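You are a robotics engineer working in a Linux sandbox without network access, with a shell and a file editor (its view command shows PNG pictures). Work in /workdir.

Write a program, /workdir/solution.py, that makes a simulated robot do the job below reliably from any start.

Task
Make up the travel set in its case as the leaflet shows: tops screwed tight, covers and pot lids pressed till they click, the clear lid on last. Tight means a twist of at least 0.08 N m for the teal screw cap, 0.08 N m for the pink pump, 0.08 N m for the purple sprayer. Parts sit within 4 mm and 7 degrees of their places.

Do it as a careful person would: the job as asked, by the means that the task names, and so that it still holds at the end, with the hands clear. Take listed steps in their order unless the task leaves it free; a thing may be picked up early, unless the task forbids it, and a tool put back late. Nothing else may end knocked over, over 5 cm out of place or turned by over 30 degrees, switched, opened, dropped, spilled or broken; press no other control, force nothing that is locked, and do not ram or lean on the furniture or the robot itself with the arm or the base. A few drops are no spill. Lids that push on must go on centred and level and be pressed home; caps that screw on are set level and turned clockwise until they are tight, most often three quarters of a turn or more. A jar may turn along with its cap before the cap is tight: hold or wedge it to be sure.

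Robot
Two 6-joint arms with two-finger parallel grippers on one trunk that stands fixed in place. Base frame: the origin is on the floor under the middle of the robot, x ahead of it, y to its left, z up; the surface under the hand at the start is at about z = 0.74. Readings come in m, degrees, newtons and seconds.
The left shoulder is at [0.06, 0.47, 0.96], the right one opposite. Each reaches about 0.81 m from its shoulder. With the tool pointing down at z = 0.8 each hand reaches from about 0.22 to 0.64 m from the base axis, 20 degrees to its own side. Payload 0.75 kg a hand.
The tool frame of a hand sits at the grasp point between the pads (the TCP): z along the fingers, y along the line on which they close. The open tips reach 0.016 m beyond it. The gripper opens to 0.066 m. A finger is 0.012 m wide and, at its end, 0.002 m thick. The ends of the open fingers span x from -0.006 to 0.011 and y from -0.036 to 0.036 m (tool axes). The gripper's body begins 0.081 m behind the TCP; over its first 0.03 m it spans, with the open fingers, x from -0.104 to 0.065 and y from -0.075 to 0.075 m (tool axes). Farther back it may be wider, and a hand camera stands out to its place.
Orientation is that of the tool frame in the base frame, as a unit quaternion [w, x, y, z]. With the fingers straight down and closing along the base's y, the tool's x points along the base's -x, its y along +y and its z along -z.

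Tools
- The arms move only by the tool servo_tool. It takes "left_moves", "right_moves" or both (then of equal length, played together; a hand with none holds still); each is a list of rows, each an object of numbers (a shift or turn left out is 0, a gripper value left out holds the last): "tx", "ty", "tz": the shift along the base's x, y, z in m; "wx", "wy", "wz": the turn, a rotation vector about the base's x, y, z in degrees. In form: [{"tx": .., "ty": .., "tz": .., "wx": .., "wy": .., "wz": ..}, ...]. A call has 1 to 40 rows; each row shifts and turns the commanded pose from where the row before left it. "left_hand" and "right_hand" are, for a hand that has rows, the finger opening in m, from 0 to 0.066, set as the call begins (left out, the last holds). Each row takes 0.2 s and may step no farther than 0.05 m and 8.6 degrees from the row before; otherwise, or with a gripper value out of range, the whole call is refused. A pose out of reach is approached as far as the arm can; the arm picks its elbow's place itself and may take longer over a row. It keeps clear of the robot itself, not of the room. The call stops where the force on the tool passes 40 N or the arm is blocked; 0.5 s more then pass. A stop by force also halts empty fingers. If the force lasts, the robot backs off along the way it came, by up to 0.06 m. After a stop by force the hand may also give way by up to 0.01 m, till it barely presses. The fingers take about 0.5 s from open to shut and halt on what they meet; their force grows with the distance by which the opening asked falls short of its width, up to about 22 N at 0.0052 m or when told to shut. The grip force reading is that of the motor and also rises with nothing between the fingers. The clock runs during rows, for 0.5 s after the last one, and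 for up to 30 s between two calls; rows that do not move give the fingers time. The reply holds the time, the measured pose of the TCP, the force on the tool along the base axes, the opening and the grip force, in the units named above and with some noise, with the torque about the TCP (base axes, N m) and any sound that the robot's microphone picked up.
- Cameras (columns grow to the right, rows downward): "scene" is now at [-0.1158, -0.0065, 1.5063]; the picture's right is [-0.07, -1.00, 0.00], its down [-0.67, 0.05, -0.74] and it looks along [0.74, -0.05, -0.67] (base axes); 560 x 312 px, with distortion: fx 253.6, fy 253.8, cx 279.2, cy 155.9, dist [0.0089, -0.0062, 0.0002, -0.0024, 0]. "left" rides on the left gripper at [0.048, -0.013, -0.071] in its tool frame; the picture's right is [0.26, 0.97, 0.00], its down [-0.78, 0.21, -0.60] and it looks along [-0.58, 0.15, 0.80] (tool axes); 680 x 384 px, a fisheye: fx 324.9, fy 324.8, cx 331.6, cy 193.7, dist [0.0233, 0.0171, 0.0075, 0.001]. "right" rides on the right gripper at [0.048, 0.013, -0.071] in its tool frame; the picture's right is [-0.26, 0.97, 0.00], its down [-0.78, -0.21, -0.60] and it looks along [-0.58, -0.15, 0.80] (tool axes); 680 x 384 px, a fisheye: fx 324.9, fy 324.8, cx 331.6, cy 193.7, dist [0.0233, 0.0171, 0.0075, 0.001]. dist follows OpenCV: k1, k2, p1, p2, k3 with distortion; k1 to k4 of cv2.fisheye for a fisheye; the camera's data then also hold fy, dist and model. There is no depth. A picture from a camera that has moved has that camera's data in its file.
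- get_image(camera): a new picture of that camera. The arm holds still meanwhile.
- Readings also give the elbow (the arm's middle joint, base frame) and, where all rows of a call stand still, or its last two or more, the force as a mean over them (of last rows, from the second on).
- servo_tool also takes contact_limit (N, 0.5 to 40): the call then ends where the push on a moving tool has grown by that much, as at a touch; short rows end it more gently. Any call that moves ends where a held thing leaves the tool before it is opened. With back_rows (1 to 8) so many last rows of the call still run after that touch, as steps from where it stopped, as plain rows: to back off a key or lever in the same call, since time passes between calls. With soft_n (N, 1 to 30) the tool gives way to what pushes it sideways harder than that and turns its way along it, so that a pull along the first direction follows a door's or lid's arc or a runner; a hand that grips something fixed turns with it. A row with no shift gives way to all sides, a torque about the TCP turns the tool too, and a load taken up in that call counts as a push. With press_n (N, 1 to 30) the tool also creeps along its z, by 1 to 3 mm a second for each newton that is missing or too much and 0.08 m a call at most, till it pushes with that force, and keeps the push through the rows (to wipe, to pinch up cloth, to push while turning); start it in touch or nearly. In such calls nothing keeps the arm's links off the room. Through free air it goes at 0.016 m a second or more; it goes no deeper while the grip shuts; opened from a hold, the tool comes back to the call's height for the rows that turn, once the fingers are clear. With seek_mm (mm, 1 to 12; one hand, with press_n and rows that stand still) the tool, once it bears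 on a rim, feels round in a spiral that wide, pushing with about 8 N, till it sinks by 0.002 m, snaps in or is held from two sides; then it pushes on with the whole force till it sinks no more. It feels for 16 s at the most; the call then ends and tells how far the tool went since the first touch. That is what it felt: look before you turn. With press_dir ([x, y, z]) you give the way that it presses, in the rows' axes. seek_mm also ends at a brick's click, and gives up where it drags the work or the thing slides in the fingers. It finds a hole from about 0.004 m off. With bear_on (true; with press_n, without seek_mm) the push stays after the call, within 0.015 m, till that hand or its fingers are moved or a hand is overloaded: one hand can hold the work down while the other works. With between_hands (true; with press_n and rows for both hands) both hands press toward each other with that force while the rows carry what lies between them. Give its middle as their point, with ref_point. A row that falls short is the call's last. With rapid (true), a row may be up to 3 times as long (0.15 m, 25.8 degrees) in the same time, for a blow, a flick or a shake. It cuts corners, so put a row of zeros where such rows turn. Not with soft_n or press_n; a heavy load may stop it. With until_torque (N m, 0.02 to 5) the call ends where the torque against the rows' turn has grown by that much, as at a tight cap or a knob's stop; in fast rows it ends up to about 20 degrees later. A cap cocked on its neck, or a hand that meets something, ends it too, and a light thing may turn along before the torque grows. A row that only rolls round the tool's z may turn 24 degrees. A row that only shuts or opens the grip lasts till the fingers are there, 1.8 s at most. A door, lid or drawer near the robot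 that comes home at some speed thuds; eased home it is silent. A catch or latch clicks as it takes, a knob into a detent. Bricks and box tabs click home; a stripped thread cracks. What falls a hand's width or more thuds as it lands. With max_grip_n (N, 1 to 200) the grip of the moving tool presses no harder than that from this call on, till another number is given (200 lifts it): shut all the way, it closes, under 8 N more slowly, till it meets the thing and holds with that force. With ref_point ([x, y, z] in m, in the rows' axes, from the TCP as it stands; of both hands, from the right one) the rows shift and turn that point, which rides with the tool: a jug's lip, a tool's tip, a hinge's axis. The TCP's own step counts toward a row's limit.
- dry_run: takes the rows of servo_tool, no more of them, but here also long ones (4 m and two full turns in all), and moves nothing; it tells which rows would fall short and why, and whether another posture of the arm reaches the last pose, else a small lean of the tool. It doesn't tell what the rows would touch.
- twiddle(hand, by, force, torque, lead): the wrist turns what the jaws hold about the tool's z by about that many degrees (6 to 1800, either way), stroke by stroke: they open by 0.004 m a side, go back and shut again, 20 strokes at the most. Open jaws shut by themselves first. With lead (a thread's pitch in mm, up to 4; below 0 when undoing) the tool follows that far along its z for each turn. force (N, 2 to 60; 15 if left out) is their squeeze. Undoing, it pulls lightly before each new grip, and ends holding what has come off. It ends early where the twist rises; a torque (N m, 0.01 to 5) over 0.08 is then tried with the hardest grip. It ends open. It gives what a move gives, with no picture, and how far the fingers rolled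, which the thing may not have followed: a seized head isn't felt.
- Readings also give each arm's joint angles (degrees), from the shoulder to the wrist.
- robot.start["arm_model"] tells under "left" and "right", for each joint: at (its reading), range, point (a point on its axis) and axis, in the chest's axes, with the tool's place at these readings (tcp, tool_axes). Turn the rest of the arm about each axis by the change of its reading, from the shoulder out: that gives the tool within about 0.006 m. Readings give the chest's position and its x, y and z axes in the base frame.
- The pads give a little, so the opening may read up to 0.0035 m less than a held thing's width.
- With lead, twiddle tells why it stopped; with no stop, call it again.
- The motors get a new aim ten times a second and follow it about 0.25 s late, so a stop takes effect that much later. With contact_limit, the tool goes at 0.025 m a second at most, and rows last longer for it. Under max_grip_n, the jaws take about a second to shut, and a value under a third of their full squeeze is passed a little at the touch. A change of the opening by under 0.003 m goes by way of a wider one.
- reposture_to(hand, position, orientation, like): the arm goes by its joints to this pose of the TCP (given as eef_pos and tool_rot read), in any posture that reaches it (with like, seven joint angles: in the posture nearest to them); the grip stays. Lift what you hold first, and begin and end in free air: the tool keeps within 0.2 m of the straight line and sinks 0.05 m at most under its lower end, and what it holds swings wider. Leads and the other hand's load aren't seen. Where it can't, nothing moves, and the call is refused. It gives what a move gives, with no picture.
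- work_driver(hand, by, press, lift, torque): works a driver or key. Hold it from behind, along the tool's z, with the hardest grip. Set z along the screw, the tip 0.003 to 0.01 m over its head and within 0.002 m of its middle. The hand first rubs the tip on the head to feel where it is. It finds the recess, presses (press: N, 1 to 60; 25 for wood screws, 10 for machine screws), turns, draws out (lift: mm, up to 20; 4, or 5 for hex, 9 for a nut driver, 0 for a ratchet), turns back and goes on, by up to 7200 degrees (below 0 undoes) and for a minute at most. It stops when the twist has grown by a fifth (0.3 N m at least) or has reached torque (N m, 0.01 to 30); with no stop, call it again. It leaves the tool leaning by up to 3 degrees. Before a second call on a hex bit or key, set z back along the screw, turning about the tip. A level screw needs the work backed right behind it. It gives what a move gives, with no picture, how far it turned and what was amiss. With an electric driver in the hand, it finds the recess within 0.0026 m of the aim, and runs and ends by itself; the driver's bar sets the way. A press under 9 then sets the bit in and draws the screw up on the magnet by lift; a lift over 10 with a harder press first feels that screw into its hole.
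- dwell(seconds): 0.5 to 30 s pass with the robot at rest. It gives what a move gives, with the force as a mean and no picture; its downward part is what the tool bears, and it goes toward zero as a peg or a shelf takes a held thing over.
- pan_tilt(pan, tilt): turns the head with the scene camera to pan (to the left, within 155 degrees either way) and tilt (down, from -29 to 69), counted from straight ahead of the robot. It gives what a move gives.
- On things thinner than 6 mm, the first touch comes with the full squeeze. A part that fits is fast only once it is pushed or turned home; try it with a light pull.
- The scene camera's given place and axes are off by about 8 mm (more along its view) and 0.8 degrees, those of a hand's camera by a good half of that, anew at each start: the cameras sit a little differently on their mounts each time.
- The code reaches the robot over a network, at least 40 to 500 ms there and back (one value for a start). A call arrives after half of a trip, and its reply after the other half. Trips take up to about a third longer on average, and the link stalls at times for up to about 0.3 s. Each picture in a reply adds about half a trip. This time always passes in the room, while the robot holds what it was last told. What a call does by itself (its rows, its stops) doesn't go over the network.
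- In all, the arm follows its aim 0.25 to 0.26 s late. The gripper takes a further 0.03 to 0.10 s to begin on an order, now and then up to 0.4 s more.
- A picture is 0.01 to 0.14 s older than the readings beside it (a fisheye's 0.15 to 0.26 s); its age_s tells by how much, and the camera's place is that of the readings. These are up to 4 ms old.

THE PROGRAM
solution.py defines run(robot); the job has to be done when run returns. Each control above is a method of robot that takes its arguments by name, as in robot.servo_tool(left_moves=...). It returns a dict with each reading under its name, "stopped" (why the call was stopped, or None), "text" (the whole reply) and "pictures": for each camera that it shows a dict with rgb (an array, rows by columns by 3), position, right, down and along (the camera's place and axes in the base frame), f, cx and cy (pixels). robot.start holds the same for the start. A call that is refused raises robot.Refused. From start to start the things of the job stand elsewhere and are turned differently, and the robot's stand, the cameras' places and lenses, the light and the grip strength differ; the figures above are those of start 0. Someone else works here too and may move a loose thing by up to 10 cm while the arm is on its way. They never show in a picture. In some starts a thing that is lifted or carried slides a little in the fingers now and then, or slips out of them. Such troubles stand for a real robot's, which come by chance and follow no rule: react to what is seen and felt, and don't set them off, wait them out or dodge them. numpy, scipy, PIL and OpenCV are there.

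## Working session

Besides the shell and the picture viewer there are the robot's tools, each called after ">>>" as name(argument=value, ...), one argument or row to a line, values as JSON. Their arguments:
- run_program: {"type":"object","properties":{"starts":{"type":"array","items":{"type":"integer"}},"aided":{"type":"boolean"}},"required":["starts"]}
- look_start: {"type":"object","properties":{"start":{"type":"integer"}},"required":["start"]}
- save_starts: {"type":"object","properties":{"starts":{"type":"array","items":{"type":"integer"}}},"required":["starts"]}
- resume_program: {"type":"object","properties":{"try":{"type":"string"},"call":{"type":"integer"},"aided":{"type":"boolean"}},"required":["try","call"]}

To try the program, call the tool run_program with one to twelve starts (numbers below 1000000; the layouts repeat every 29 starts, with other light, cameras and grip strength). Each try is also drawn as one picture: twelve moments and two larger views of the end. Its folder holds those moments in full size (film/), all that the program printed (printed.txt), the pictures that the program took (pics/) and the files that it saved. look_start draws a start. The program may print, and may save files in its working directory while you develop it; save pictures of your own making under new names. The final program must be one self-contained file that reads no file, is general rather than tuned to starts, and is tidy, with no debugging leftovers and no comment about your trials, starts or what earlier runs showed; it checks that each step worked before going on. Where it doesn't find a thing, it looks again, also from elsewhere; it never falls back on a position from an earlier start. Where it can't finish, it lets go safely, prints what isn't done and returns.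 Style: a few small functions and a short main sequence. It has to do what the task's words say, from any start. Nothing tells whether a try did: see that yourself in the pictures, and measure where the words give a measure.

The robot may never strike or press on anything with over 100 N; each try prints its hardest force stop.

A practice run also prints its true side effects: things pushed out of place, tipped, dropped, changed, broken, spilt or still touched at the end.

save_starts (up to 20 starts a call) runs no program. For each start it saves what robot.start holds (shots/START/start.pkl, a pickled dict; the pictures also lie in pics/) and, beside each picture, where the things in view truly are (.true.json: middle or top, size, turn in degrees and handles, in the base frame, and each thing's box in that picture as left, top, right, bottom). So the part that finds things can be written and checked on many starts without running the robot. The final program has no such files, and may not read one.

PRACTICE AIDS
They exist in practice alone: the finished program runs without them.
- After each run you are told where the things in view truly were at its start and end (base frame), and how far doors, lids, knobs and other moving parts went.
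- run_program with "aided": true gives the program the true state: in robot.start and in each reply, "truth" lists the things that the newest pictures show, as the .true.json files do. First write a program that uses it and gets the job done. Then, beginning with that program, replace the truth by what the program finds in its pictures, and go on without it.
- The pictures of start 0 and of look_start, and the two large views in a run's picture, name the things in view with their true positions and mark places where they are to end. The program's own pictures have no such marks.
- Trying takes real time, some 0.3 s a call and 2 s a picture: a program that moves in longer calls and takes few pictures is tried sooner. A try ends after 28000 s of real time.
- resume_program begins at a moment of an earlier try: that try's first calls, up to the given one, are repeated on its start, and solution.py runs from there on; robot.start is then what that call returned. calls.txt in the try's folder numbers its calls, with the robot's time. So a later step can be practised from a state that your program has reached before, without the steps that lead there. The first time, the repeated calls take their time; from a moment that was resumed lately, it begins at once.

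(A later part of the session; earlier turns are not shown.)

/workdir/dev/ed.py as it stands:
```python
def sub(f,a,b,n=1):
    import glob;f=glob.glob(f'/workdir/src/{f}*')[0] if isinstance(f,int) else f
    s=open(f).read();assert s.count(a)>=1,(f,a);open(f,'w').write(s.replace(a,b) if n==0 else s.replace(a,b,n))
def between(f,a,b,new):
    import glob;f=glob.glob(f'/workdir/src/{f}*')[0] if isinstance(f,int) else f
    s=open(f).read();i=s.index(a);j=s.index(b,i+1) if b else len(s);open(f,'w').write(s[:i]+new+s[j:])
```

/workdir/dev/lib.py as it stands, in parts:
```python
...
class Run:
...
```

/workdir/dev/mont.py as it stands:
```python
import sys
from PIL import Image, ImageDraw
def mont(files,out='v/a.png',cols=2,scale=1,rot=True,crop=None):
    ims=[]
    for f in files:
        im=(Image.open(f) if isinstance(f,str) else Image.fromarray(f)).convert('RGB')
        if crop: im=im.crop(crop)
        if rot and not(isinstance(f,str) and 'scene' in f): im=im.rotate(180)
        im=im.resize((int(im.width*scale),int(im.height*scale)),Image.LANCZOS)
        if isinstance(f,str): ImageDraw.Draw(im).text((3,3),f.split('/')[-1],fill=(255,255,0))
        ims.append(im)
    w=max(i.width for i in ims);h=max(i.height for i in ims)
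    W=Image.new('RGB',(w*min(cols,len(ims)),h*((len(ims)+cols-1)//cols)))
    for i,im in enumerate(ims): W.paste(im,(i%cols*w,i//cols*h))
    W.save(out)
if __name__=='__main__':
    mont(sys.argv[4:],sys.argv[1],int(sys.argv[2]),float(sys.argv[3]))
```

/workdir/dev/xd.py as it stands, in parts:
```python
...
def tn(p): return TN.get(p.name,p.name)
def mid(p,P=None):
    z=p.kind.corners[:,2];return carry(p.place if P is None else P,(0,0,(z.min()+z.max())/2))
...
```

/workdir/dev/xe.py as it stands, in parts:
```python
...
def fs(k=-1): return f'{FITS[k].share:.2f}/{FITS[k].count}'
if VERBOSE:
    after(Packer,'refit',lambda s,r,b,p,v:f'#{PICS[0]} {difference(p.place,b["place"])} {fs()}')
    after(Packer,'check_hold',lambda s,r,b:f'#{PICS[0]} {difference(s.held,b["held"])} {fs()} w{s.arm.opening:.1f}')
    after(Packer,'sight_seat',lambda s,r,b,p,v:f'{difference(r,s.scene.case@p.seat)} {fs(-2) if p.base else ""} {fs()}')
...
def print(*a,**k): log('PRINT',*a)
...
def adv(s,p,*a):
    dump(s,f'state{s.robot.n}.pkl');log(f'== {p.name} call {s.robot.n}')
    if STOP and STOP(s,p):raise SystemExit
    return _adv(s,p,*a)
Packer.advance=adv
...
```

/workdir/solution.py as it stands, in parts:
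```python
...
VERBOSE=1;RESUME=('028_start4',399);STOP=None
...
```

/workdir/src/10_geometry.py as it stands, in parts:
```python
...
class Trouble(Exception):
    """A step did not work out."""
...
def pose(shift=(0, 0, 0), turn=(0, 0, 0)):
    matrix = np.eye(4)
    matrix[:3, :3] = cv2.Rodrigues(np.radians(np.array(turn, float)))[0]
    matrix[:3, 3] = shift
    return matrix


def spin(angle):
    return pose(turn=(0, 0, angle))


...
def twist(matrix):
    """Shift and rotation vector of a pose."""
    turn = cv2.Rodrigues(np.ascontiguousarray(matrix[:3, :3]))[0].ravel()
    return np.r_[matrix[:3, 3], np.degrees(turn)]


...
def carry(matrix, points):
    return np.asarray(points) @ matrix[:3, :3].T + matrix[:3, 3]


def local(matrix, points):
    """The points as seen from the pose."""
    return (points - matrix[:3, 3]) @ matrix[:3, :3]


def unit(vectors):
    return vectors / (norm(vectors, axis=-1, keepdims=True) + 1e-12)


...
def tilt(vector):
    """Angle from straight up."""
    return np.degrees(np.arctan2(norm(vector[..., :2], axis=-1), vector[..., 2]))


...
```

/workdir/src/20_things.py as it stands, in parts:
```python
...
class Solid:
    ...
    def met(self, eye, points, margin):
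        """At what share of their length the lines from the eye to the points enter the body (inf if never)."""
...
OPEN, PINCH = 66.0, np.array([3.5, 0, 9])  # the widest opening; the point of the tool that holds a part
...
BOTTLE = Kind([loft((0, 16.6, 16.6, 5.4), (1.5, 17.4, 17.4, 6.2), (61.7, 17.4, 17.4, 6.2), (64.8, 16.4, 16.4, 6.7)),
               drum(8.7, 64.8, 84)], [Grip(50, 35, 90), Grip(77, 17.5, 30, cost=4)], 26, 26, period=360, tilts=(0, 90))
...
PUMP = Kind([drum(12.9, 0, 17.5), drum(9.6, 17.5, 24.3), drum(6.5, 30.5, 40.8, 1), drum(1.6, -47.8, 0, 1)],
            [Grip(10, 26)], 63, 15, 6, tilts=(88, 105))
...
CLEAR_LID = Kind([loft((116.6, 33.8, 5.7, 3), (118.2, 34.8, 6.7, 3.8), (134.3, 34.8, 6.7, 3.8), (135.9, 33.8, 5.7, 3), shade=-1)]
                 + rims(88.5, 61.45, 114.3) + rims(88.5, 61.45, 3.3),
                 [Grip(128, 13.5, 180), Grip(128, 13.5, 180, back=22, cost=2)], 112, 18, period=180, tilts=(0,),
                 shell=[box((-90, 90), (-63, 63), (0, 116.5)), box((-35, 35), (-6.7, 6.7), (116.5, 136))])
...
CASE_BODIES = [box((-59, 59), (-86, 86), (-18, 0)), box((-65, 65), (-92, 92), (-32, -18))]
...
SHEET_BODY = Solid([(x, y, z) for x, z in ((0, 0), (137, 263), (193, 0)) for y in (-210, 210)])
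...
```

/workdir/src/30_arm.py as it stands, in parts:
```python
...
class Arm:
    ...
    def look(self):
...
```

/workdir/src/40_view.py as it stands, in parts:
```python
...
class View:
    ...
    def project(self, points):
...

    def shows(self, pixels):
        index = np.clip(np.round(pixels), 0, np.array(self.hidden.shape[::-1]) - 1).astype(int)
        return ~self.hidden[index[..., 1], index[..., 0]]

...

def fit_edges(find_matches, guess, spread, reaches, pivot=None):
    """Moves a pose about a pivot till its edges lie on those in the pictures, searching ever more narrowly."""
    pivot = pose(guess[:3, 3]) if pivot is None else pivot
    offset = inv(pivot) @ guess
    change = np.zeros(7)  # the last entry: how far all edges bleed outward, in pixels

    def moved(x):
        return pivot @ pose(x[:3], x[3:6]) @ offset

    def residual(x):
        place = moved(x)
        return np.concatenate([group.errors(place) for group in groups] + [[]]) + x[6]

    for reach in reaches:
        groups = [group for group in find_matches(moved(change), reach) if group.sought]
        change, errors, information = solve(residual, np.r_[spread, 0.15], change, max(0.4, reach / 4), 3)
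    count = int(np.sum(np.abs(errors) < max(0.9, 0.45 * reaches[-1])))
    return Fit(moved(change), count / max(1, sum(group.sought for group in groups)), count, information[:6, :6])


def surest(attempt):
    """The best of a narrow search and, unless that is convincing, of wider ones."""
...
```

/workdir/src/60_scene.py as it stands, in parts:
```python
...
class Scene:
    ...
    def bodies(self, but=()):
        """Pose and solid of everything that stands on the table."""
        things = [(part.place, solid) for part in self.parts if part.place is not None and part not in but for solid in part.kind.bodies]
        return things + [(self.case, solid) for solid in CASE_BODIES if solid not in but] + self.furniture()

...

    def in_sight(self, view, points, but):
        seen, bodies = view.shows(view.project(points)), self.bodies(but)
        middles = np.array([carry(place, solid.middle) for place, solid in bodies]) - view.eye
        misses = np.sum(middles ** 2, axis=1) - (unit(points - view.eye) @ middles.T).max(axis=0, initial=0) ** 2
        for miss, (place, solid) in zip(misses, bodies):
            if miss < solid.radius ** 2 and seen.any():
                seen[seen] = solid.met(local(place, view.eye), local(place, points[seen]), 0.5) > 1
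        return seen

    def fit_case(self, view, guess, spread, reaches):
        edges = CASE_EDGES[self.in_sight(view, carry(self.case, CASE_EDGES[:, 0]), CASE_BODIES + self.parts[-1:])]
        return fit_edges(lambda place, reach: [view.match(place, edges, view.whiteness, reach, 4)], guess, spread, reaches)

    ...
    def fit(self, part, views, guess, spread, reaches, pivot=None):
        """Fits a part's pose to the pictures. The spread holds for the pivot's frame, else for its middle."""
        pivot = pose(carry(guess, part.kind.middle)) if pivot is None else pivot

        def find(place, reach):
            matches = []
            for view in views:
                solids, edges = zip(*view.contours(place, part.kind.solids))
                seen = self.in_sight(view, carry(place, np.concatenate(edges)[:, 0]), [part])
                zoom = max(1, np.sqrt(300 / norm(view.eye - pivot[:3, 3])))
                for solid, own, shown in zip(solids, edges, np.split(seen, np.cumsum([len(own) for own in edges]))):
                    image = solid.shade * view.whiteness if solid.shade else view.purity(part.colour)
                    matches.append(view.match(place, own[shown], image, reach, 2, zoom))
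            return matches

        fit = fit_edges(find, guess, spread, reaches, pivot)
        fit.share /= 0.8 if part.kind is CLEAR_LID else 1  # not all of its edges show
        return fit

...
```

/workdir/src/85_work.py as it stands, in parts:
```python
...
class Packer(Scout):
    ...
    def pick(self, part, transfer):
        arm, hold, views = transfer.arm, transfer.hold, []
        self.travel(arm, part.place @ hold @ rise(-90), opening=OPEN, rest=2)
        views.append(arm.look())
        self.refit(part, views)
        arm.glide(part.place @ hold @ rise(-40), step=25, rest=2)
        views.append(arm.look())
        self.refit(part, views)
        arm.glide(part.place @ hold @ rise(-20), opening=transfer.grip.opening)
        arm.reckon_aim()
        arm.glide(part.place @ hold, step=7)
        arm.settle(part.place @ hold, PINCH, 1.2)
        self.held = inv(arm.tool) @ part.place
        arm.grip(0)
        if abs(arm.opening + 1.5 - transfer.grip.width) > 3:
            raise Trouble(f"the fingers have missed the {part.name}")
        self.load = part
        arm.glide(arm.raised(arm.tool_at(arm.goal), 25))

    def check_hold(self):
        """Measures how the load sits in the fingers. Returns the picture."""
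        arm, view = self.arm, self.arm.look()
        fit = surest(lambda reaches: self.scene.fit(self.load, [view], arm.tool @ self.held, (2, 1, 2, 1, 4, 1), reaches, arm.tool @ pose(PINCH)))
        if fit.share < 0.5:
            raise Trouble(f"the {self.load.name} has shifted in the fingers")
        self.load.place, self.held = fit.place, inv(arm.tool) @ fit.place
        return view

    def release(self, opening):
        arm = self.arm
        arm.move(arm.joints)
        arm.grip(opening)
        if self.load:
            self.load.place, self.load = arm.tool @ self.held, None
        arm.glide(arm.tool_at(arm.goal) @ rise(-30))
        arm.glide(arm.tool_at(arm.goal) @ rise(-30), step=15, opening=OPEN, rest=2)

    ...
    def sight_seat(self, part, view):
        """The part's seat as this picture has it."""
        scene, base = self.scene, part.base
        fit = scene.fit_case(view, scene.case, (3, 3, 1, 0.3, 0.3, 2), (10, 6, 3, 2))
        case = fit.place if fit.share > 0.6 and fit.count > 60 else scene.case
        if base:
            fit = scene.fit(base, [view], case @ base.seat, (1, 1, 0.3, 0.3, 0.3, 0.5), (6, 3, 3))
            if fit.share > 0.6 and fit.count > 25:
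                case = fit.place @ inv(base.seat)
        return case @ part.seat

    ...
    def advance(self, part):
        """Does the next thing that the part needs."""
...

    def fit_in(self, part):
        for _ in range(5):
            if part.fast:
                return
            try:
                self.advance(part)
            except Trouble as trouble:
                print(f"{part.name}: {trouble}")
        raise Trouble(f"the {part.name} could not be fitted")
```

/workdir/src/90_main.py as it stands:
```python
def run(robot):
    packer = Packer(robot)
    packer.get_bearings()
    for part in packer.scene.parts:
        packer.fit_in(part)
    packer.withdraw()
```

```bash
cd /workdir && dev/lg
```

```text
0 == purple sprayer call 399
0 pick purple sprayer R10 a60 l45>60 c14
752 refit #1 [2.8 1.7 4.9 4.5 3.7 -3.7] 0.81/153
755 refit #2 [1 -0.7 2.5 3.1 2.7 -0.5] 0.76/293
768 check_hold #3 [-2.7 -0.4 2.9 0.5 -3.9 -0.7] 0.67/124 w23.5
768 sight_seat [0 0 0 0 0 0] 0.00/0 0.00/0
773 wiggle 
780 wiggle 
794 sink False [0.7 2.6 44.3 0.3 -0.6 0.3]
797 check_hold #4 [-0.7 0 0.7 0.3 -0.9 -0.3] 0.66/123 w23.5
797 sight_seat [0 0 0 0 0 0] 0.00/0 0.00/0
814 sink True [0.8 1.6 24.6 0 -0.4 0.5]
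815 check_hold #5 [-1.1 0.8 1.2 -0.9 -1 1.2] 0.85/106 w23.5
815 sight_seat [-0.8 3.1 0.5 -0.2 -0.4 -0.2] 0.92/84 0.82/63
822 wiggle 
830 sink True [2 0 6.3 -0.1 -0.5 0.2]
835 == purple sprayer call 451
841 !! left hand out of reach, approached as far as the arm can: row 2 (row 2: joint 6 at its end (1 is at the shoulder); short by 0.028 m and 4.0 degrees)
841 sight_seat [0 0 0 0 0 0] 0.00/0 0.00/0
854 stroke [1.1 -1 -0.4 -0.1 -0.2 -54.6] w24.3
859 sight_seat [0 0 0 0 0 0] 0.95/56 0.53/26
866 stroke [0.7 0 -0.4 0.5 0.1 -54.4] w24.1
872 sight_seat [0 0 0 0 0 0] 0.95/54 0.53/26
879 stroke [0.9 -0.5 -0.2 -0.2 -0.2 -53.5] w24.4
884 sight_seat [0 0 0 0 0 0] 0.93/56 0.55/27
890 stroke [0.9 0.5 -0.2 0.1 -0.3 -54.2] w24.3
896 sight_seat [0 0 0 0 0 0] 0.93/56 0.55/27
902 stroke [0.1 0 -0.4 0.3 0 -53.9] w24.5
908 sight_seat [0 0 0 0 0 0] 0.90/57 0.55/27
914 stroke [0.7 0.7 -0.4 0.2 -0.3 -53.9] w24.4
919 sight_seat [0 0 0 0 0 0] 0.93/56 0.55/27
926 stroke [0.4 0.1 -0.8 -0.1 0 -53.8] w24.6
932 sight_seat [0 0 0 0 0 0] 0.95/57 0.51/25
938 stroke [2.1 0.1 -0.5 0.2 -0.3 -54.1] w23.9
944 sight_seat [0 0 0 0 0 0] 0.95/58 0.55/27
950 stroke [0.9 0.1 -1 0.4 -0.2 -54.4] w24.6
955 sight_seat [0 0 0 0 0 0] 0.91/58 0.55/27
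966 stroke [0.8 0.1 -0.4 1 0.2 -54.1] w23.9
972 sight_seat [0 0 0 0 0 0] 0.93/56 0.55/27
978 stroke [1.5 -0.7 -1.6 0.2 -0.3 -54.3] w24.6
983 sight_seat [0 0 0 0 0 0] 0.93/56 0.53/26
990 stroke [0.8 0.3 -0.4 -0.2 0.3 -53.4] w24.6
996 sight_seat [0 0 0 0 0 0] 0.92/56 0.53/26
1002 stroke [2.2 0.5 -0.4 0.2 -0.2 -53.8] w24.5
1008 sight_seat [0 0 0 0 0 0] 0.95/56 0.55/27
1014 !! stopped in row 5 (left hand): the torque grew by the amount asked; the commanded pose is now the measured one
1014 stroke [0.6 0.8 -0.6 0.3 0.4 -24.2] w24.5
1018 sight_seat [0 0 0 0 0 0] 0.85/58 0.43/19
1026 !! stopped in row 7 (left hand): the torque grew by the amount asked; the commanded pose is now the measured one
1026 stroke [0.6 -0.2 -1.3 -0.3 -0.4 -35.3] w24.6
1031 sight_seat [0.3 0.6 0.1 -0.1 0 -0] 0.93/62 0.54/26
1038 !! stopped in row 3 (left hand): the torque grew by the amount asked; the commanded pose is now the measured one
1038 stroke [1.3 -0.1 0 0.2 -0.9 -5.3] w25.2
1043 find_case_again 
1047 == pink cover call 581
1047 pick pink cover L17 a-30 l30>30 c10
1052 refit #23 [0.4 -0.6 0 0 0 0.5] 0.73/81
1055 refit #24 [-0.2 0.2 0 0 0 3.3] 0.76/168
1073 check_hold #25 [-1.5 0.7 -1.3 0.2 -3.4 0.1] 0.83/53 w23.8
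1073 sight_seat [0.2 0.3 0.1 0 0 0.2] 0.89/206 0.45/10
1081 sink True [1 1.8 14.1 0.3 -0.3 -0]
1082 check_hold #26 [-1 -0.1 -1.3 0.1 -3.4 -0] 0.88/56 w23.8
1082 sight_seat [0.5 0.3 0.3 0.1 0 0.1] 0.89/185 0.00/0
1093 sink True [-1.5 -1.8 1.5 -0.1 -0.3 -0.5]
1097 press False [-1.6 -2 -3.7]
1103 == pink cover call 616
1103 PRINT pink cover: the pink cover has not clicked
1103 == pink cover call 616
1103 PRINT pink cover: the pink cover has not clicked
1103 == pink cover call 616
1103 PRINT pink cover: the pink cover has not clicked
1103 == pink cover call 616
1103 PRINT pink cover: the pink cover has not clicked
1103 ENDED the pink cover could not be fitted
1103 end cpu 6
```

```bash
cd /workdir && ls runs/029_start4/pics | grep png | tr '\n' ' '; cat > dev/d4.py <<'EOF'
exec(open('dev/lib.py').read())
# d4 pattern scale cols idx...
r=Run(sys.argv[1]);ims=[]
for i in map(int,sys.argv[4:]):
    x=r.D[i-1];ims.append(cv2.imdecode(x['pic']['rgb'],1))
mont(ims,'v/a.png',int(sys.argv[3]),float(sys.argv[2]))
EOF
python dev/d4.py '029*' 0.65 3 3 5 6 22 25 26; python - <<'EOF'
exec(open('dev/lib.py').read())
r=Run();last=None
for i,x in enumerate(r.D):
    t=[(t['centre'],t['tilt'],t['yaw']) for t in x['truth'] if t['name']=='pink pump']
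    if t!=last:print(i+1,t)
    last=t
EOF
```

```text
453_right.png 455_right.png 462_right.png 478_right.png 493_right.png 508_left.png 517_left.png 526_left.png 534_left.png 541_left.png 548_left.png 556_left.png 564_left.png 571_left.png 578_left.png 590_left.png 597_left.png 605_left.png 612_left.png 619_left.png 628_left.png 639_left.png 641_left.png 643_left.png 651_left.png 659_left.png 1 [([0.468, 0.055, 0.798], 108, -61.0)]
6 [([0.468, 0.055, 0.798], 108, -59.0)]
11 [([0.468, 0.055, 0.798], 108, -60.0)]
```

View /workdir/v/a.png

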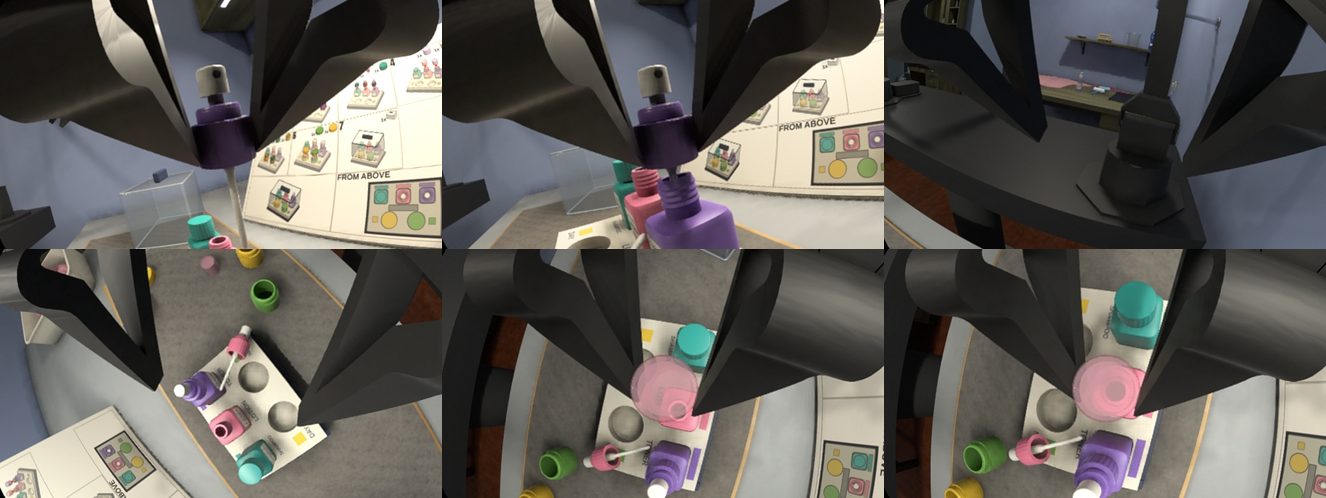

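```bash
cd /workdir && python - <<'EOF'
exec(open('dev/ed.py').read())
sub('dev/xe.py',"if VERBOSE:\n",'''def err(w,p):
    t=TRUTH.get(tn(p));c=TRUTH.get('travel case')
    if not t or not c or t['at']!=NOW[0]:return ''
    W=w.scene.case@inv(pose(np.r_[np.array(c['centre'][:2])*1000,780],(0,0,c['yaw']+90)));P=p.place
    return f" ERR {mid(p)-carry(W,np.array(t['centre'])*1000)} t{tilt(P[:,2]):.0f}/{t['tilt']}"
if VERBOSE:
''')
sub('dev/xe.py',"""b["place"])} {fs()}')""","""b["place"])} {fs()}'+err(s,p))""")
sub('dev/xe.py',"w{s.arm.opening:.1f}')","w{s.arm.opening:.1f}'+err(s,s.load))")
sub('dev/xe.py',"    if STOP and STOP(s,p):raise SystemExit\n","    if STOP and STOP(s,p):p.fast=True;return\n")
sub(85,"fit.count > 60","fit.count > 40")
EOF
dev/mk 1 "('027_start4',215)" "lambda s,p:p.name not in('pink pump','pink cover','yellow pot','yellow pot lid','clear lid')"
```

```text
(no output)
```

>>> resume_program(
  try="027_start4",
  call=215,
  aided=true,
)

```text
start 4: the program ran to its end; ended at 1363 s after 521 calls; force stops 0; side effects: none; picture: runs/030_start4/film.png
truly, at the start (base frame, m): teal travel bottle middle [0.419, 0.263, 0.79], turned 172.0 degrees; pink travel bottle middle [0.327, 0.484, 0.79], turned -179.0 degrees; purple travel bottle middle [0.336, 0.557, 0.782], turned -143.0 degrees; yellow travel pot middle [0.351, -0.068, 0.768], turned -37.0 degrees; green travel pot middle [0.383, 0.006, 0.768], turned -109.0 degrees; clear case lid middle [0.514, 0.426, 0.816], turned 68.0 degrees; teal screw cap middle [0.382, 0.077, 0.757], turned 46.0 degrees; pink pump middle [0.548, -0.328, 0.753], turned 30.0 degrees; purple sprayer middle [0.322, -0.263, 0.761], turned -21.0 degrees; pink pump cover middle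 [0.411, -0.1, 0.762], turned -105.0 degrees; purple sprayer cover middle [0.32, -0.208, 0.762], turned 21.0 degrees; yellow pot lid middle [0.512, -0.194, 0.756], turned -16.0 degrees; green pot lid middle [0.521, -0.26, 0.756], turned 27.0 degrees; brown felt board middle [0.455, 0.118, 0.771], turned -90.0 degrees; travel case middle [0.495, 0.118, 0.764], turned -90.0 degrees
truly, at the end (base frame, m): teal travel bottle middle [0.522, 0.175, 0.796], turned -90.0 degrees; pink travel bottle middle [0.524, 0.118, 0.796], turned -90.0 degrees; purple travel bottle middle [0.523, 0.062, 0.796], turned -90.0 degrees; yellow travel pot middle [0.351, -0.068, 0.768], turned -37.0 degrees; green travel pot middle [0.385, 0.003, 0.768], turned -110.0 degrees; clear case lid middle [0.514, 0.426, 0.816], turned 68.0 degrees; teal screw cap middle [0.522, 0.175, 0.838], turned -25.0 degrees; pink pump middle [0.524, 0.118, 0.82], turned 70.0 degrees; purple sprayer middle [0.358, -0.3, 0.758], turned 114.0 degrees; pink pump cover middle [0.524, 0.118, 0.855], turned -89.0 degrees; purple sprayer cover middle [0.32, -0.208, 0.762], turned 21.0 degrees; yellow pot lid middle [0.512, -0.194, 0.756], turned -16.0 degrees; green pot lid middle [0.521, -0.26, 0.756], turned 27.0 degrees; travel case middle [0.496, 0.118, 0.764], turned -90.0 degrees; brown felt board middle [0.455, 0.118, 0.771], turned -90.0 degrees; travel set leaflet middle [0.783, 0.178, 0.873], turned -79.0 degrees
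```

```bash
cd /workdir && dev/lg
```

```text
0 == teal screw cap call 215
0 == pink pump call 215
0 pick pink pump R10 a120 l30>20 c27 @322,124,t105
378 refit #1 [-0.2 1.3 0 0 -0.1 0.2] 1.00/148
380 refit #2 [0.1 0.1 0 0 0 0] 0.98/282
390 set_down 
397 check_hold #3 [-0.4 0.5 1.5 0 -0.1 -0.1] 0.75/73 w24.5 ERR [0.1 0.1 -0.3] t105/105
406 == pink pump call 236
406 pick pink pump L10 a-70 l35>70 c14
415 refit #4 [-1.8 -0.7 -1.4 2.7 3.3 -3.7] 0.94/171 ERR [0.6 -0.7 0.1] t102/105
418 refit #5 [-0.1 0.5 0.3 -1.3 -2.4 0.2] 0.93/336 ERR [0.4 -0.2 0.4] t104/105
430 check_hold #6 [2.3 0.2 -1.8 -1.4 -2.9 -4.4] 0.70/82 w24.2 ERR [-0.4 -1 2.5] t6/3
430 sight_seat [-0.2 0.1 0.1 0 0 0.2] 0.97/96 0.86/25
447 sink True [0.3 0.2 22.6 -0.1 -0.2 0.2]
448 recover 
450 set_down 
456 check_hold #8 [-2.4 0.2 2.3 1.1 2.3 3.5] 0.76/86 w24.2 ERR [0.6 -0.9 -0.1] t102/103
467 PRINT pink pump: the pink pump has shifted in the fingers
467 == pink pump call 273
467 search 
467 look_round [319.9 129.5 762.2]
483 take_stock cpu 3
483 pick pink pump L10 a-60 l30>60 c13
491 refit #13 [0.2 0 0 0 -0.1 -0] 0.96/158 ERR [0.4 -0.6 0.9] t90/89
493 refit #14 [-0.1 0.1 0 0 0 0] 0.95/302 ERR [0.4 -0.5 0.9] t90/89
504 check_hold #15 [0.5 0.7 0.4 0.1 0.8 0.2] 0.55/66 w24.3 ERR [1.6 0.3 -1] t1/1
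504 sight_seat [0 0.3 0.1 0 0 0.2] 0.98/127 0.88/21
517 sink True [-1.6 0.8 21.4 0.3 0.4 0.1]
518 check_hold #16 [-0.4 0.9 1.2 -0.4 -0.3 -0.7] 0.53/33 w24.3 ERR [2.3 -0.5 -2.1] t1/0
518 sight_seat [0 0 0 0 0 0] 0.83/40 0.82/23
524 sink True [0.1 1.5 4.3 0 0 0.3]
529 == pink pump call 310
536 sight_seat [-0.6 2 0.1 0 -0.1 0.3] 0.99/161 0.61/30
546 stroke [-0.3 -0.6 -0.8 0.6 -0.5 -161.9] w24.1
556 sight_seat [-0.1 1.7 0.1 0 0 0.2] 1.00/156 0.61/30
565 stroke [-0.4 1 -1.5 0 -0.5 -161.7] w24.7
574 sight_seat [-0.4 1.9 0.2 0.1 0 0.1] 0.99/157 0.61/30
584 stroke [0.6 -0.8 -0.9 0.4 -0.1 -162.1] w24.0
593 sight_seat [-1 1.5 0.2 0 0 0.4] 0.97/153 0.59/29
604 stroke [1.3 -0.2 -1.2 -0.2 -0.4 -161.9] w24.7
613 sight_seat [-0.4 2 -0.1 0.1 0 0.1] 0.99/158 0.61/30
621 !! stopped in row 13 (left hand): the torque grew by the amount asked; the commanded pose is now the measured one
621 stroke [-0.2 0.9 -0.5 0.1 -0.4 -74.1] w24.4
627 sight_seat [-0.8 1.4 0.2 0 0 0.4] 0.99/155 0.59/29
632 !! stopped in row 3 (left hand): the torque grew by the amount asked; the commanded pose is now the measured one
632 stroke [-0.8 0.6 2.8 -0.1 0 -11.1] w24.5
637 find_case_again 
640 == purple sprayer call 357
640 == pink cover call 357
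640 pick pink cover L17 a-30 l30>30 c10
649 refit #24 [0.3 -0.4 0 0 0 -4.5] 0.78/87 ERR [-1.5 0.5 0] t0/0
651 refit #25 [-0.3 0.3 0 0 0 -5.4] 0.83/185 ERR [-1.8 0.7 0] t0/0
668 check_hold #26 [-0.9 1.3 -1.5 0 -4 0.1] 0.92/61 w24.3 ERR [-0.8 1.3 -0.4] t4/0
668 sight_seat [0 0.1 0 0 0 0.1] 0.99/235 0.64/14
679 sink True [1 0.7 13.1 0 -0.2 0.1]
680 check_hold #27 [-1.3 0.1 -1.6 0 -4.7 -0.1] 0.86/57 w24.3 ERR [-0.3 1.5 0.7] t5/4
680 sight_seat [-0.1 0 0.4 0 0 0.1] 0.99/209 0.00/0
689 wiggle 
698 wiggle 
706 sink False [2.5 -0.5 8.4 -0.4 -0.8 -0]
709 check_hold #28 [0.7 0.2 0.7 -0.6 2.3 -0.3] 0.93/62 w24.3 ERR [-0.3 1.2 0] t2/9
709 sight_seat [0 0.1 0.3 0 0 0] 0.98/216 0.00/0
719 sink True [-0.1 -0.5 14.9 -0.1 0 -0.3]
720 check_hold #29 [-1.6 0 -1.9 0.3 -6 0.1] 0.87/58 w24.3 ERR [-0.9 2.6 0.8] t6/6
720 sight_seat [0.1 0 0.1 0 0 0] 0.98/197 1.00/1
730 wiggle 
738 wiggle 
747 sink False [1.5 -1.9 9.8 -0.8 -0.5 0.1]
750 check_hold #30 [1.3 0 1.5 -0.2 4.6 -0.1] 0.82/54 w24.3 ERR [-0.4 1.3 -0.6] t5/12
750 sight_seat [-0.1 0 0.2 0.1 0 0] 1.00/209 0.00/0
755 sink True [0 -0.1 14.6 0.1 0 -0]
756 check_hold #31 [-2.2 0.5 -2.5 -0.5 -8.3 -0.3] 0.81/55 w24.3 ERR [-1.2 3.1 1.1] t8/7
756 sight_seat [-0.1 0.1 0.3 0 0 0.1] 0.98/189 0.00/0
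759 wiggle 
766 wiggle 
774 sink False [1.7 -1.1 10.3 -0.3 -0.6 -0.2]
776 recover 
777 set_down 
788 check_hold #32 [1.4 0.5 1.7 -1.1 6 -1] 0.91/69 w24.2 ERR [-3.6 1.4 0.4] t7/16
800 PRINT pink cover: the pink cover does not go into its place
800 == pink cover call 440
800 search 
800 look_round [400.8 -87 766.3]
820 take_stock cpu 8
820 pick pink cover L17 a-30 l30>30 c10
831 refit #37 [0.2 0 0 0 0 2.3] 0.77/85 ERR [-1.7 0.5 0] t0/0
833 refit #38 [-0.3 0.1 0 0 0 1.5] 0.85/188 ERR [-1.9 0.6 0] t0/0
850 check_hold #39 [-1.7 0.4 -1.3 0 -4.7 0] 0.91/60 w24.2 ERR [-1 0.8 -0.1] t5/0
850 sight_seat [-0.4 0.1 0.2 0 0 0.1] 0.99/231 0.58/15
859 sink True [0.8 -0.2 16.1 -0.1 -0.4 -0.3]
860 check_hold #40 [-1.4 0.1 -2.1 -0.1 -5.4 -0.1] 0.83/54 w24.2 ERR [-0.8 2 0.1] t5/5
860 sight_seat [-0.1 -0.2 0.5 0 0 0] 0.99/205 0.00/0
868 wiggle 
876 wiggle 
883 sink False [3.4 -0.4 11.5 -0.3 -1 -0]
887 check_hold #41 [0.8 0.1 0.7 -0.4 2.3 -0.2] 0.92/61 w24.2 ERR [-0.1 1.8 -0.3] t2/10
887 sight_seat [0.2 -0.2 0.3 0 0 0.1] 0.99/212 0.00/0
893 sink True [-1.3 -1 14.4 -0.1 0.1 -0.3]
894 check_hold #42 [-1.8 0 -2.4 0.2 -7 0.2] 0.78/52 w24.2 ERR [-0.9 2.9 0.6] t7/8
894 sight_seat [0.1 0 0.2 0 0 0] 0.98/191 0.00/0
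899 wiggle 
907 wiggle 
915 sink False [3.3 0.1 10.3 -0.2 -1 -0.1]
918 check_hold #43 [1.4 0.3 1.9 -0.7 5.6 -0.6] 0.82/55 w24.2 ERR [-0.3 1.8 0.3] t6/15
918 sight_seat [0 0 0.2 0 0 0] 1.00/197 0.00/0
924 sink True [-1 0 12.4 0.3 0.2 -0.3]
925 check_hold #44 [-2 0.7 -2.6 -0.8 -7.9 -0.7] 0.76/59 w24.2 ERR [-1 3.3 1] t8/9
925 sight_seat [0.1 0 0.2 0 0 0.1] 0.99/186 0.00/0
931 wiggle 
938 wiggle 
947 sink False [1.4 -2.3 10.8 -0.6 -0.8 -0.1]
948 recover 
950 set_down 
962 check_hold #45 [1.6 0.5 1.7 -1.5 6.1 -1.3] 0.99/86 w24.2 ERR [-4 0.1 0.4] t7/17
973 PRINT pink cover: the pink cover does not go into its place
973 == pink cover call 526
973 search 
973 look_round [406.8 -91.7 765.6]
994 take_stock cpu 10
994 pick pink cover L17 a-30 l30>30 c10
1005 refit #50 [0.1 -0.3 0 0 0 3.4] 0.84/93 ERR [-1.3 -0.5 0] t0/0
1007 refit #51 [0 0.3 0 0 0 -1.4] 0.84/186 ERR [-1.3 -0.3 0] t0/0
1024 check_hold #52 [-2.4 1.2 -1.8 0.1 -5.5 0.1] 0.84/56 w24.2 ERR [-0.8 0.6 -0.6] t6/1
1024 sight_seat [-0.1 0.1 0.1 0 0 0] 0.99/238 0.71/25
1029 sink True [1 0.1 14.8 -0.1 -0.1 -0.3]
1030 check_hold #53 [-1 -0.2 -2.2 0.1 -4.5 0.1] 0.82/55 w24.2 ERR [-0.9 1.2 0.2] t4/6
1030 sight_seat [0.2 0.1 0.1 0.1 0 0] 1.00/200 0.00/0
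1039 wiggle 
1047 wiggle 
1054 sink False [2.8 -0.2 10.8 -0.3 -0.9 -0.2]
1057 check_hold #54 [1 -0.1 0.5 -0.5 2.6 -0.3] 0.94/62 w24.2 ERR [0 0.4 0.4] t3/10
1057 sight_seat [0.1 -0.1 0.1 0 0 0] 0.98/206 0.00/0
1066 sink True [0.4 0.2 13.9 -0.2 -0.2 -0.2]
1067 check_hold #55 [-1.2 -0.2 -2.2 0.3 -5.2 0.3] 0.86/57 w24.2 ERR [-0.2 1.3 1.4] t5/7
1067 sight_seat [-0.1 -0.1 0.3 0 0 0] 0.99/192 0.00/0
1073 wiggle 
1081 wiggle 
1089 sink False [3 -1.2 10.2 -0.6 -1 -0.1]
1092 check_hold #56 [1.2 0.3 2 -0.6 4.9 -0.5] 0.89/59 w24.2 ERR [-0.6 1.2 0.7] t5/13
1092 sight_seat [0.3 0.1 0.2 0 -0.1 0] 1.00/208 0.00/0
1097 sink True [-0.1 0.2 14.1 0.2 -0.1 0]
1098 check_hold #57 [-1.3 0.2 -1.9 -0.2 -4.9 -0.1] 0.85/56 w24.2 ERR [-0.7 1.3 1.2] t5/7
1098 sight_seat [0 -0.2 0.2 0.1 0 -0] 0.99/189 0.00/0
1108 wiggle 
1116 wiggle 
1125 sink False [3.5 -1.6 10.5 -0.6 -1.1 0]
1127 recover 
1128 set_down 
1139 check_hold #58 [0.8 0.6 1.4 -1.1 3.7 -1] 1.00/80 w24.2 ERR [-3.6 0.3 0.4] t4/13
1151 PRINT pink cover: the pink cover does not go into its place
1151 == pink cover call 616
1151 search 
1151 look_round [413.2 -95.3 764]
1171 take_stock cpu 12
1171 pick pink cover L17 a-30 l30>30 c12
1179 refit #63 [0 -0.2 0 0 0 -3.7] 0.87/97 ERR [-1.9 -1.1 0] t0/0
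1182 refit #64 [-0.1 0 0 0 0 -2] 0.87/194 ERR [-2 -1 0] t0/0
1192 check_hold #65 [0.1 0.2 -2.5 0.3 -3.2 0.2] 0.83/55 w24.5 ERR [-0.6 -0.4 -0.2] t3/3
1192 sight_seat [0 -0.2 0 0 0 0] 0.99/236 0.37/16
1199 sink True [-0.5 -1.2 12.7 0 -0.2 -0.1]
1200 check_hold #66 [-1.7 0.4 -1.6 0.1 -5.2 0] 0.81/56 w24.2 ERR [-1 0.6 0.1] t5/4
1200 sight_seat [0.1 -0.3 0.2 0.1 0 -0] 1.00/209 0.00/0
1210 wiggle 
1218 wiggle 
1225 sink False [3.9 -2.9 12.9 -0.5 -1.1 -0]
1228 check_hold #67 [1.8 -0.3 1.1 -0.2 3.2 -0.1] 0.91/62 w24.1 ERR [-1 0.2 -0.5] t3/6
1228 sight_seat [0 -0.2 0 0 -0.1 0] 1.00/210 0.00/0
1234 sink True [-0.7 1.4 14.1 0.3 -0.1 0.1]
1235 check_hold #68 [-0.8 0 -0.8 0.1 -2.6 0.1] 0.82/56 w24.1 ERR [-0.5 -0.2 0.5] t3/3
1235 sight_seat [0 -0.2 0.3 0 0 0] 0.99/211 0.00/0
1242 wiggle 
1250 wiggle 
1258 sink False [1.3 -2.7 7.9 -0.7 -0.7 -0.1]
1262 check_hold #69 [0.8 0 0.8 -0.4 2.6 -0.1] 0.97/66 w24.1 ERR [-0.1 -0.5 0.1] t3/6
1262 sight_seat [0.2 -0.4 0 0 -0.1 -0] 0.99/209 0.00/0
1269 sink True [-0.9 -1.3 15 0 -0.1 -0.6]
1270 check_hold #70 [-1.4 0.1 -1.5 0 -5 0.1] 0.82/55 w24.1 ERR [-0.4 0.2 0.5] t5/3
1270 sight_seat [-0.1 -0.4 0.1 0.1 0 0] 0.99/191 0.00/0
1277 wiggle 
1285 wiggle 
1292 sink False [2 -0.9 13.1 -0.3 -0.9 -0.1]
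1293 recover 
1295 set_down 
1299 check_hold #71 [0.7 0.5 0.7 -1.2 2.6 -1.1] 1.00/69 w23.9 ERR [-2.4 0.6 0.7] t3/9
1310 PRINT pink cover: the pink cover does not go into its place
1310 == pink cover call 704
1310 search 
1310 look_round [417.9 -101.9 768.6]
1327 take_stock cpu 14
1327 pick pink cover L17 a40 l40>40 c11
1334 refit #76 [0.2 -0.3 0 0 0 2.9] 0.95/106 ERR [-1.6 -1.3 0] t0/0
1337 refit #77 [-0.2 0.2 0 0 0
```

```bash
cd /workdir && tail -12 runs/030_start4/log.txt | cut -c1-200; python dev/d4.py '030*' 0.65 3 6 7 16 27 78 79
```

```text
1334    refit #76 [ 0.2 -0.3 -0.   0.   0.   2.9] 0.95/106 ERR [-1.6 -1.3  0. ] t0/0
1337    refit #77 [-0.2  0.2 -0.  -0.   0.   1.1] 0.94/210 ERR [-1.8 -1.1  0. ] t0/0
1347    check_hold #78 [-0.1  0.1 -0.5 -0.3 -0.1  0.2] 0.99/72 w24.0 ERR [ 0.7 -0.3 -0.1] t1/1
1347    sight_seat [ 0.6  1.1  0.1 -0.1  0.1 -0. ] 1.00/21 0.83/67
1352    sink True [-0.1 -1.3 13.9  0.2 -0.  -0.3]
1353    check_hold #79 [ 0.1 -0.  -0.1 -0.2  0.2  0.2] 0.80/60 w24.0 ERR [ 0.2 -1.   0.3] t0/0
1353    sight_seat [ 0.4 -0.1  0.3  0.   0.  -0. ] 0.90/47 0.49/36
1356    sink True [ 1.  -1.6  2.   0.1 -0.3 -0.2]
1357    !! heard: snap
1357    press True [ 0.8 -1.2  0.4]
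1363 ENDED the pink cover could not be fitted
1363 end cpu 15
```

View /workdir/v/a.png

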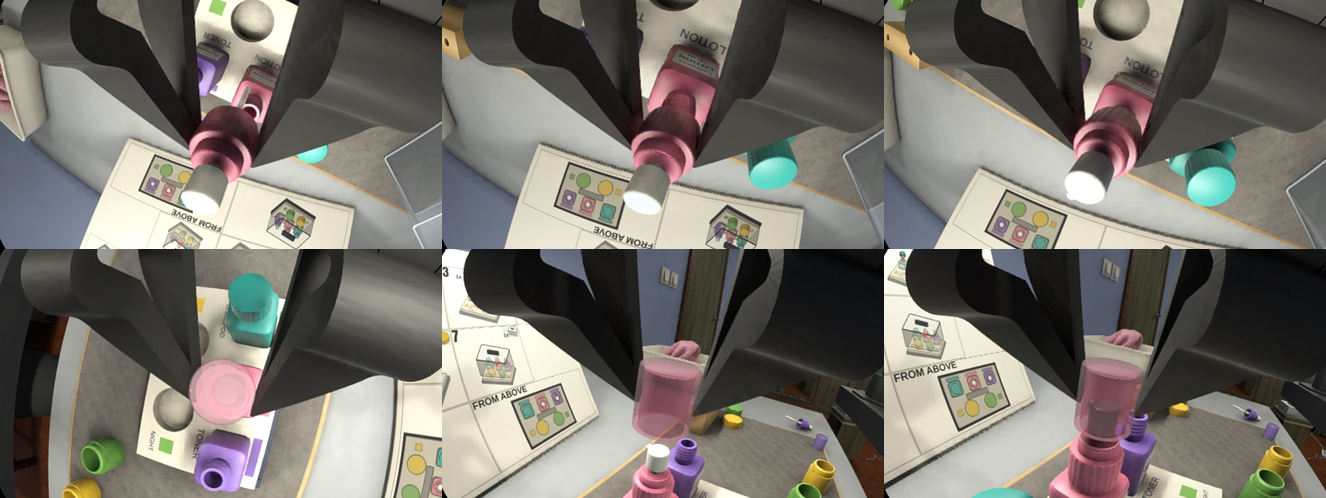

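```bash
cd /workdir && python - <<'EOF'
exec(open('dev/ed.py').read())
between(60,"    def in_sight(","    def fit_case(",'''    def in_sight(self, view, points, but):
        return view.shows(view.project(points)) & (view.first_met(points, self.bodies(but)) > 1)

    def standing_out(self, view, part, points, white):
        """Which points of a part's outline show, and against something of another colour."""
        kin = [(other.place, solid) for other in self.parts if other is not part and other.colour == part.colour
               and other.place is not None for solid in other.kind.solids if not solid.shade]
        alike = np.where(white, view.first_met(points, [(self.case, CASE_BODIES[0]), (self.sheet, SHEET_BODY)]), view.first_met(points, kin))
        nearest = view.first_met(points, self.bodies([part]))
        return (nearest > 1) & ((alike > nearest) | np.isinf(alike))

''')
sub(40,"    def shows(self, pixels):",'''    def first_met(self, points, bodies):
        """At what share of their length the lines of sight to the points meet the first of the bodies (inf if never)."""
        shares, rays = np.full(len(points), np.inf), unit(points - self.eye)
        for place, solid in bodies:
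            middle = carry(place, solid.middle) - self.eye
            if middle @ middle - (rays @ middle).max(initial=0) ** 2 < solid.radius ** 2:
                shares = np.minimum(shares, solid.met(local(place, self.eye), local(place, points), 0.5))
        return shares

    def shows(self, pixels):''')
sub(60,'''                seen = self.in_sight(view, carry(place, np.concatenate(edges)[:, 0]), [part])
''','''                counts = [len(own) for own in edges]
                white = np.repeat([solid.shade > 0 for solid in solids], counts)
                seen = self.standing_out(view, part, carry(place, np.concatenate(edges)[:, 0]), white)
''')
sub(60,"np.cumsum([len(own) for own in edges])","np.cumsum(counts)")
sub(60,'''        fit = fit_edges(find, guess, spread, reaches, pivot)
''','''        fit = fit_edges(find, guess, spread, reaches, pivot, bleed=0.4)
        if not part.kind.period:
            fit.place = fit.place @ spin(-twist(inv(guess) @ fit.place)[5])
''')
sub(40,"reaches, pivot=None):","reaches, pivot=None, bleed=0.15):")
sub(40,"np.r_[spread, 0.15]","np.r_[spread, bleed]")
sub(85,'''        self.held = inv(arm.tool) @ part.place
''','''        miss = twist(pose(-PINCH) @ inv(arm.tool) @ part.place @ hold @ pose(PINCH)) * (1, 0, 1, 0, 1, 0)  # the pads undo the rest
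        self.held = pose(PINCH + miss[:3], miss[3:]) @ pose(-PINCH) @ inv(hold)
''')
between(85,"    def check_hold(","    def release(",'''    def check_hold(self):
        """Measures how the load sits in the fingers, if the picture tells. Returns the picture."""
        arm, part, view = self.arm, self.load, self.arm.look()
        spread = (1, 0.3, 1, 0.3, 2 if part.kind in (BOTTLE, PUMP, CLEAR_LID) else 0.5, 0.3)
        fit = surest(lambda reaches: self.scene.fit(part, [view], arm.tool @ self.held, spread, reaches, arm.tool @ pose(PINCH)))
        if fit.share > 0.55 and fit.count > 20:
            self.held = inv(arm.tool) @ fit.place
        part.place = arm.tool @ self.held
        return view

''')
between(85,"    def fit_in(",None,'''    def fit_in(self, part):
        for step in itertools.takewhile(lambda _: not part.fast, itertools.count()):
            if step > 3:
                raise Trouble(f"the {part.name} could not be fitted")
            try:
                self.advance(part)
            except Trouble as trouble:
                print(f"{part.name}: {trouble}")

''')
EOF
tail -c 200 src/85_work.py | cat -A | tail -3; head -3 src/90_main.py; dev/mk 1 "('027_start4',215)" "lambda s,p:p.name not in('pink pump','pink cover','yellow pot','yellow pot lid','clear lid')"
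```

```text
            except Trouble as trouble:$
                print(f"{part.name}: {trouble}")$
$
def run(robot):
    packer = Packer(robot)
    packer.get_bearings()
```

>>> resume_program(
  try="027_start4",
  call=215,
  aided=true,
)

```text
start 4: the program ran to its end; ended at 809 s after 247 calls; force stops 0; side effects: none; picture: runs/031_start4/film.png
truly, at the start (base frame, m): teal travel bottle middle [0.419, 0.263, 0.79], turned 172.0 degrees; pink travel bottle middle [0.327, 0.484, 0.79], turned -179.0 degrees; purple travel bottle middle [0.336, 0.557, 0.782], turned -143.0 degrees; yellow travel pot middle [0.351, -0.068, 0.768], turned -37.0 degrees; green travel pot middle [0.383, 0.006, 0.768], turned -109.0 degrees; clear case lid middle [0.514, 0.426, 0.816], turned 68.0 degrees; teal screw cap middle [0.382, 0.077, 0.757], turned 46.0 degrees; pink pump middle [0.548, -0.328, 0.753], turned 30.0 degrees; purple sprayer middle [0.322, -0.263, 0.761], turned -21.0 degrees; pink pump cover middle [0.411, -0.1, 0.762], turned -105.0 degrees; purple sprayer cover middle [0.32, -0.208, 0.762], turned 21.0 degrees; yellow pot lid middle [0.512, -0.194, 0.756], turned -16.0 degrees; green pot lid middle [0.521, -0.26, 0.756], turned 27.0 degrees; brown felt board middle [0.455, 0.118, 0.771], turned -90.0 degrees; travel case middle [0.495, 0.118, 0.764], turned -90.0 degrees
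truly, at the end (base frame, m): teal travel bottle middle [0.522, 0.174, 0.796], turned -90.0 degrees; pink travel bottle middle [0.522, 0.117, 0.796], turned -90.0 degrees; purple travel bottle middle [0.522, 0.062, 0.796], turned -90.0 degrees; yellow travel pot middle [0.465, 0.149, 0.786], turned -29.0 degrees; green travel pot middle [0.383, 0.006, 0.768], turned -109.0 degrees; clear case lid middle [0.495, 0.118, 0.832], turned 90.0 degrees; teal screw cap middle [0.522, 0.174, 0.838], turned -25.0 degrees; pink pump middle [0.522, 0.117, 0.82], turned 73.0 degrees; purple sprayer middle [0.323, -0.263, 0.761], turned -21.0 degrees; pink pump cover middle [0.522, 0.117, 0.855], turned -159.0 degrees; purple sprayer cover middle [0.32, -0.208, 0.762], turned 21.0 degrees; yellow pot lid middle [0.465, 0.149, 0.805], turned 76.0 degrees; green pot lid middle [0.521, -0.26, 0.756], turned 27.0 degrees
```

```bash
cd /workdir && dev/lg 200 '*' '^[0-9]+ +[^s ]|sink|set_down|search'
```

```text
0 == teal screw cap call 215
0 == pink pump call 215
0 pick pink pump R10 a120 l30>20 c27 @322,124,t105
378 refit #1 [-0.1 1.5 0 0 -0.1 0.2] 1.00/149
380 refit #2 [0.1 0.1 0 0 0 0.1] 0.98/280
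389 set_down 
396 check_hold #3 [0.8 -0.1 -0.5 -0.2 -0.3 -0.3] 0.92/85 w24.5 ERR [-0.1 -1.3 1.3] t104/105
404 == pink pump call 235
404 pick pink pump L10 a-70 l35>70 c14
414 refit #4 [-2.1 1.1 -1.9 2.6 -0.7 -2.9] 0.93/170 ERR [0.9 -0.8 -0] t102/105
416 refit #5 [-0.2 0.3 0.4 -1.6 0 -0.2] 0.94/343 ERR [0.7 -0.6 0.5] t104/105
428 check_hold #6 [-0.3 0.2 -0.1 0 -3.3 -0.1] 0.52/44 w24.2 ERR [0.8 0.6 -2.1] t4/1
443 sink True [0.1 0.3 22.2 0 0 0.3]
444 check_hold #7 [0 0 0 0 0 0] 0.94/16 w24.2 ERR [0.7 0.1 -1.2] t0/3
450 wiggle 
459 sink True [-0.3 -0.6 5.8 -0.4 0 0.2]
464 == pink pump call 271
562 !! stopped in row 13 (left hand): the torque grew by the amount asked; the commanded pose is now the measured one
575 !! stopped in row 3 (left hand): the torque grew by the amount asked; the commanded pose is now the measured one
580 find_case_again 
583 == purple sprayer call 321
583 == pink cover call 321
583 pick pink cover L17 a-30 l30>30 c10
592 refit #15 [0.3 -0.7 0 0 0 0] 0.82/91 ERR [0.1 -0.7 0] t0/0
594 refit #16 [-0.1 0.1 0 0 0 -0] 0.85/189 ERR [0 -0.5 0] t0/0
611 check_hold #17 [-0.7 0.3 -0.7 0 0 0] 0.95/37 w24.0 ERR [-0.3 0.3 -0.8] t0/0
618 sink True [0.1 -1.2 14.8 -0.1 -0.5 -0.1]
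619 check_hold #18 [-0.1 0.1 0 0 0 0] 1.00/34 w24.0 ERR [0.2 0.2 -0.1] t1/1
624 wiggle 
632 wiggle 
639 sink False [2.6 -1.6 10.5 -0.4 -0.8 0.3]
642 check_hold #19 [-0.1 0 0.2 0 0 -0] 0.95/36 w24.0 ERR [0.1 0.3 -0.5] t0/1
649 sink True [1.3 -0.5 16.2 -0.1 -0.6 0.1]
650 check_hold #20 [-0.1 0 0 0 0 -0] 1.00/34 w24.0 ERR [-0.1 -0.4 -0.4] t1/1
658 sink True [1.4 -0.5 2.1 0 -0.5 0.2]
659 !! heard: snap
659 press True [-0.8 -0.3 0.2]
664 == purple cover call 366
664 == yellow pot call 366
664 pick yellow pot L26 a20 l20>20 c10
670 refit #21 [0.9 0.1 0 0 0 -0] 0.98/119 ERR [0.4 0 -0.2] t0/0
672 refit #22 [-0.1 0 0 0 0 0] 0.99/246 ERR [0.3 -0.1 -0.2] t0/0
682 check_hold #23 [-0.7 0.4 0.5 0 -0.2 -0] 0.98/102 w37.8 ERR [1.9 -0.2 -1.3] t0/0
684 check_hold #24 [-0.1 0 0.1 -0.1 0.1 0] 0.93/96 w37.8 ERR [1.7 0 -0.8] t0/0
692 sink True [0.4 -0.1 0.3 -0.3 -0.2 0.1]
698 == green pot call 388
698 == yellow pot lid call 388
698 pick yellow pot lid R10 a50 l50>50 c16
705 refit #25 [-0.7 1.8 0 0 0 0] 0.99/106 ERR [-0.2 1.8 -0.1] t0/0
707 refit #26 [-0.5 0.2 0 0 0 0] 0.98/209 ERR [-0.7 2 -0.1] t0/0
721 check_hold #27 [-0.6 0 0.8 -0.2 -0.3 0.2] 0.96/71 w38.3 ERR [-0.7 0.6 0.6] t0/0
724 check_hold #28 [-0.2 -0.1 0.3 0 -0.3 0] 0.97/57 w38.3 ERR [0.1 0 -0.2] t0/0
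736 sink True [0.3 -1.6 2.3 0.1 0.1 0.1]
738 !! heard: snap
738 press True [-0.5 -0.9 -0.2]
744 == green pot lid call 418
744 == clear lid call 418
744 pick clear lid L128 a-20 l20>20 c7
752 refit #29 [-0.4 -0.8 0 0 0 -0.1] 1.19/513 ERR [0.1 -1.7 -0] t0/0
754 refit #30 [0 0 0 0 0 0.1] 1.20/1029 ERR [0.1 -1.8 -0] t0/0
766 check_hold #31 [-0.6 -0.7 1 0.3 0.1 0.1] 1.24/296 w13.2 ERR [0.3 -0.8 -1.4] t0/0
787 sink True [0.3 3 25.1 0 -0.3 -0.4]
788 check_hold #32 [0.1 0.1 0.1 -0.1 0.1 -0] 1.24/303 w13.2 ERR [0.5 -0.9 -1.2] t0/0
800 sink True [0.6 0 0.8 -0.1 0 -0.3]
809 end cpu 8
```

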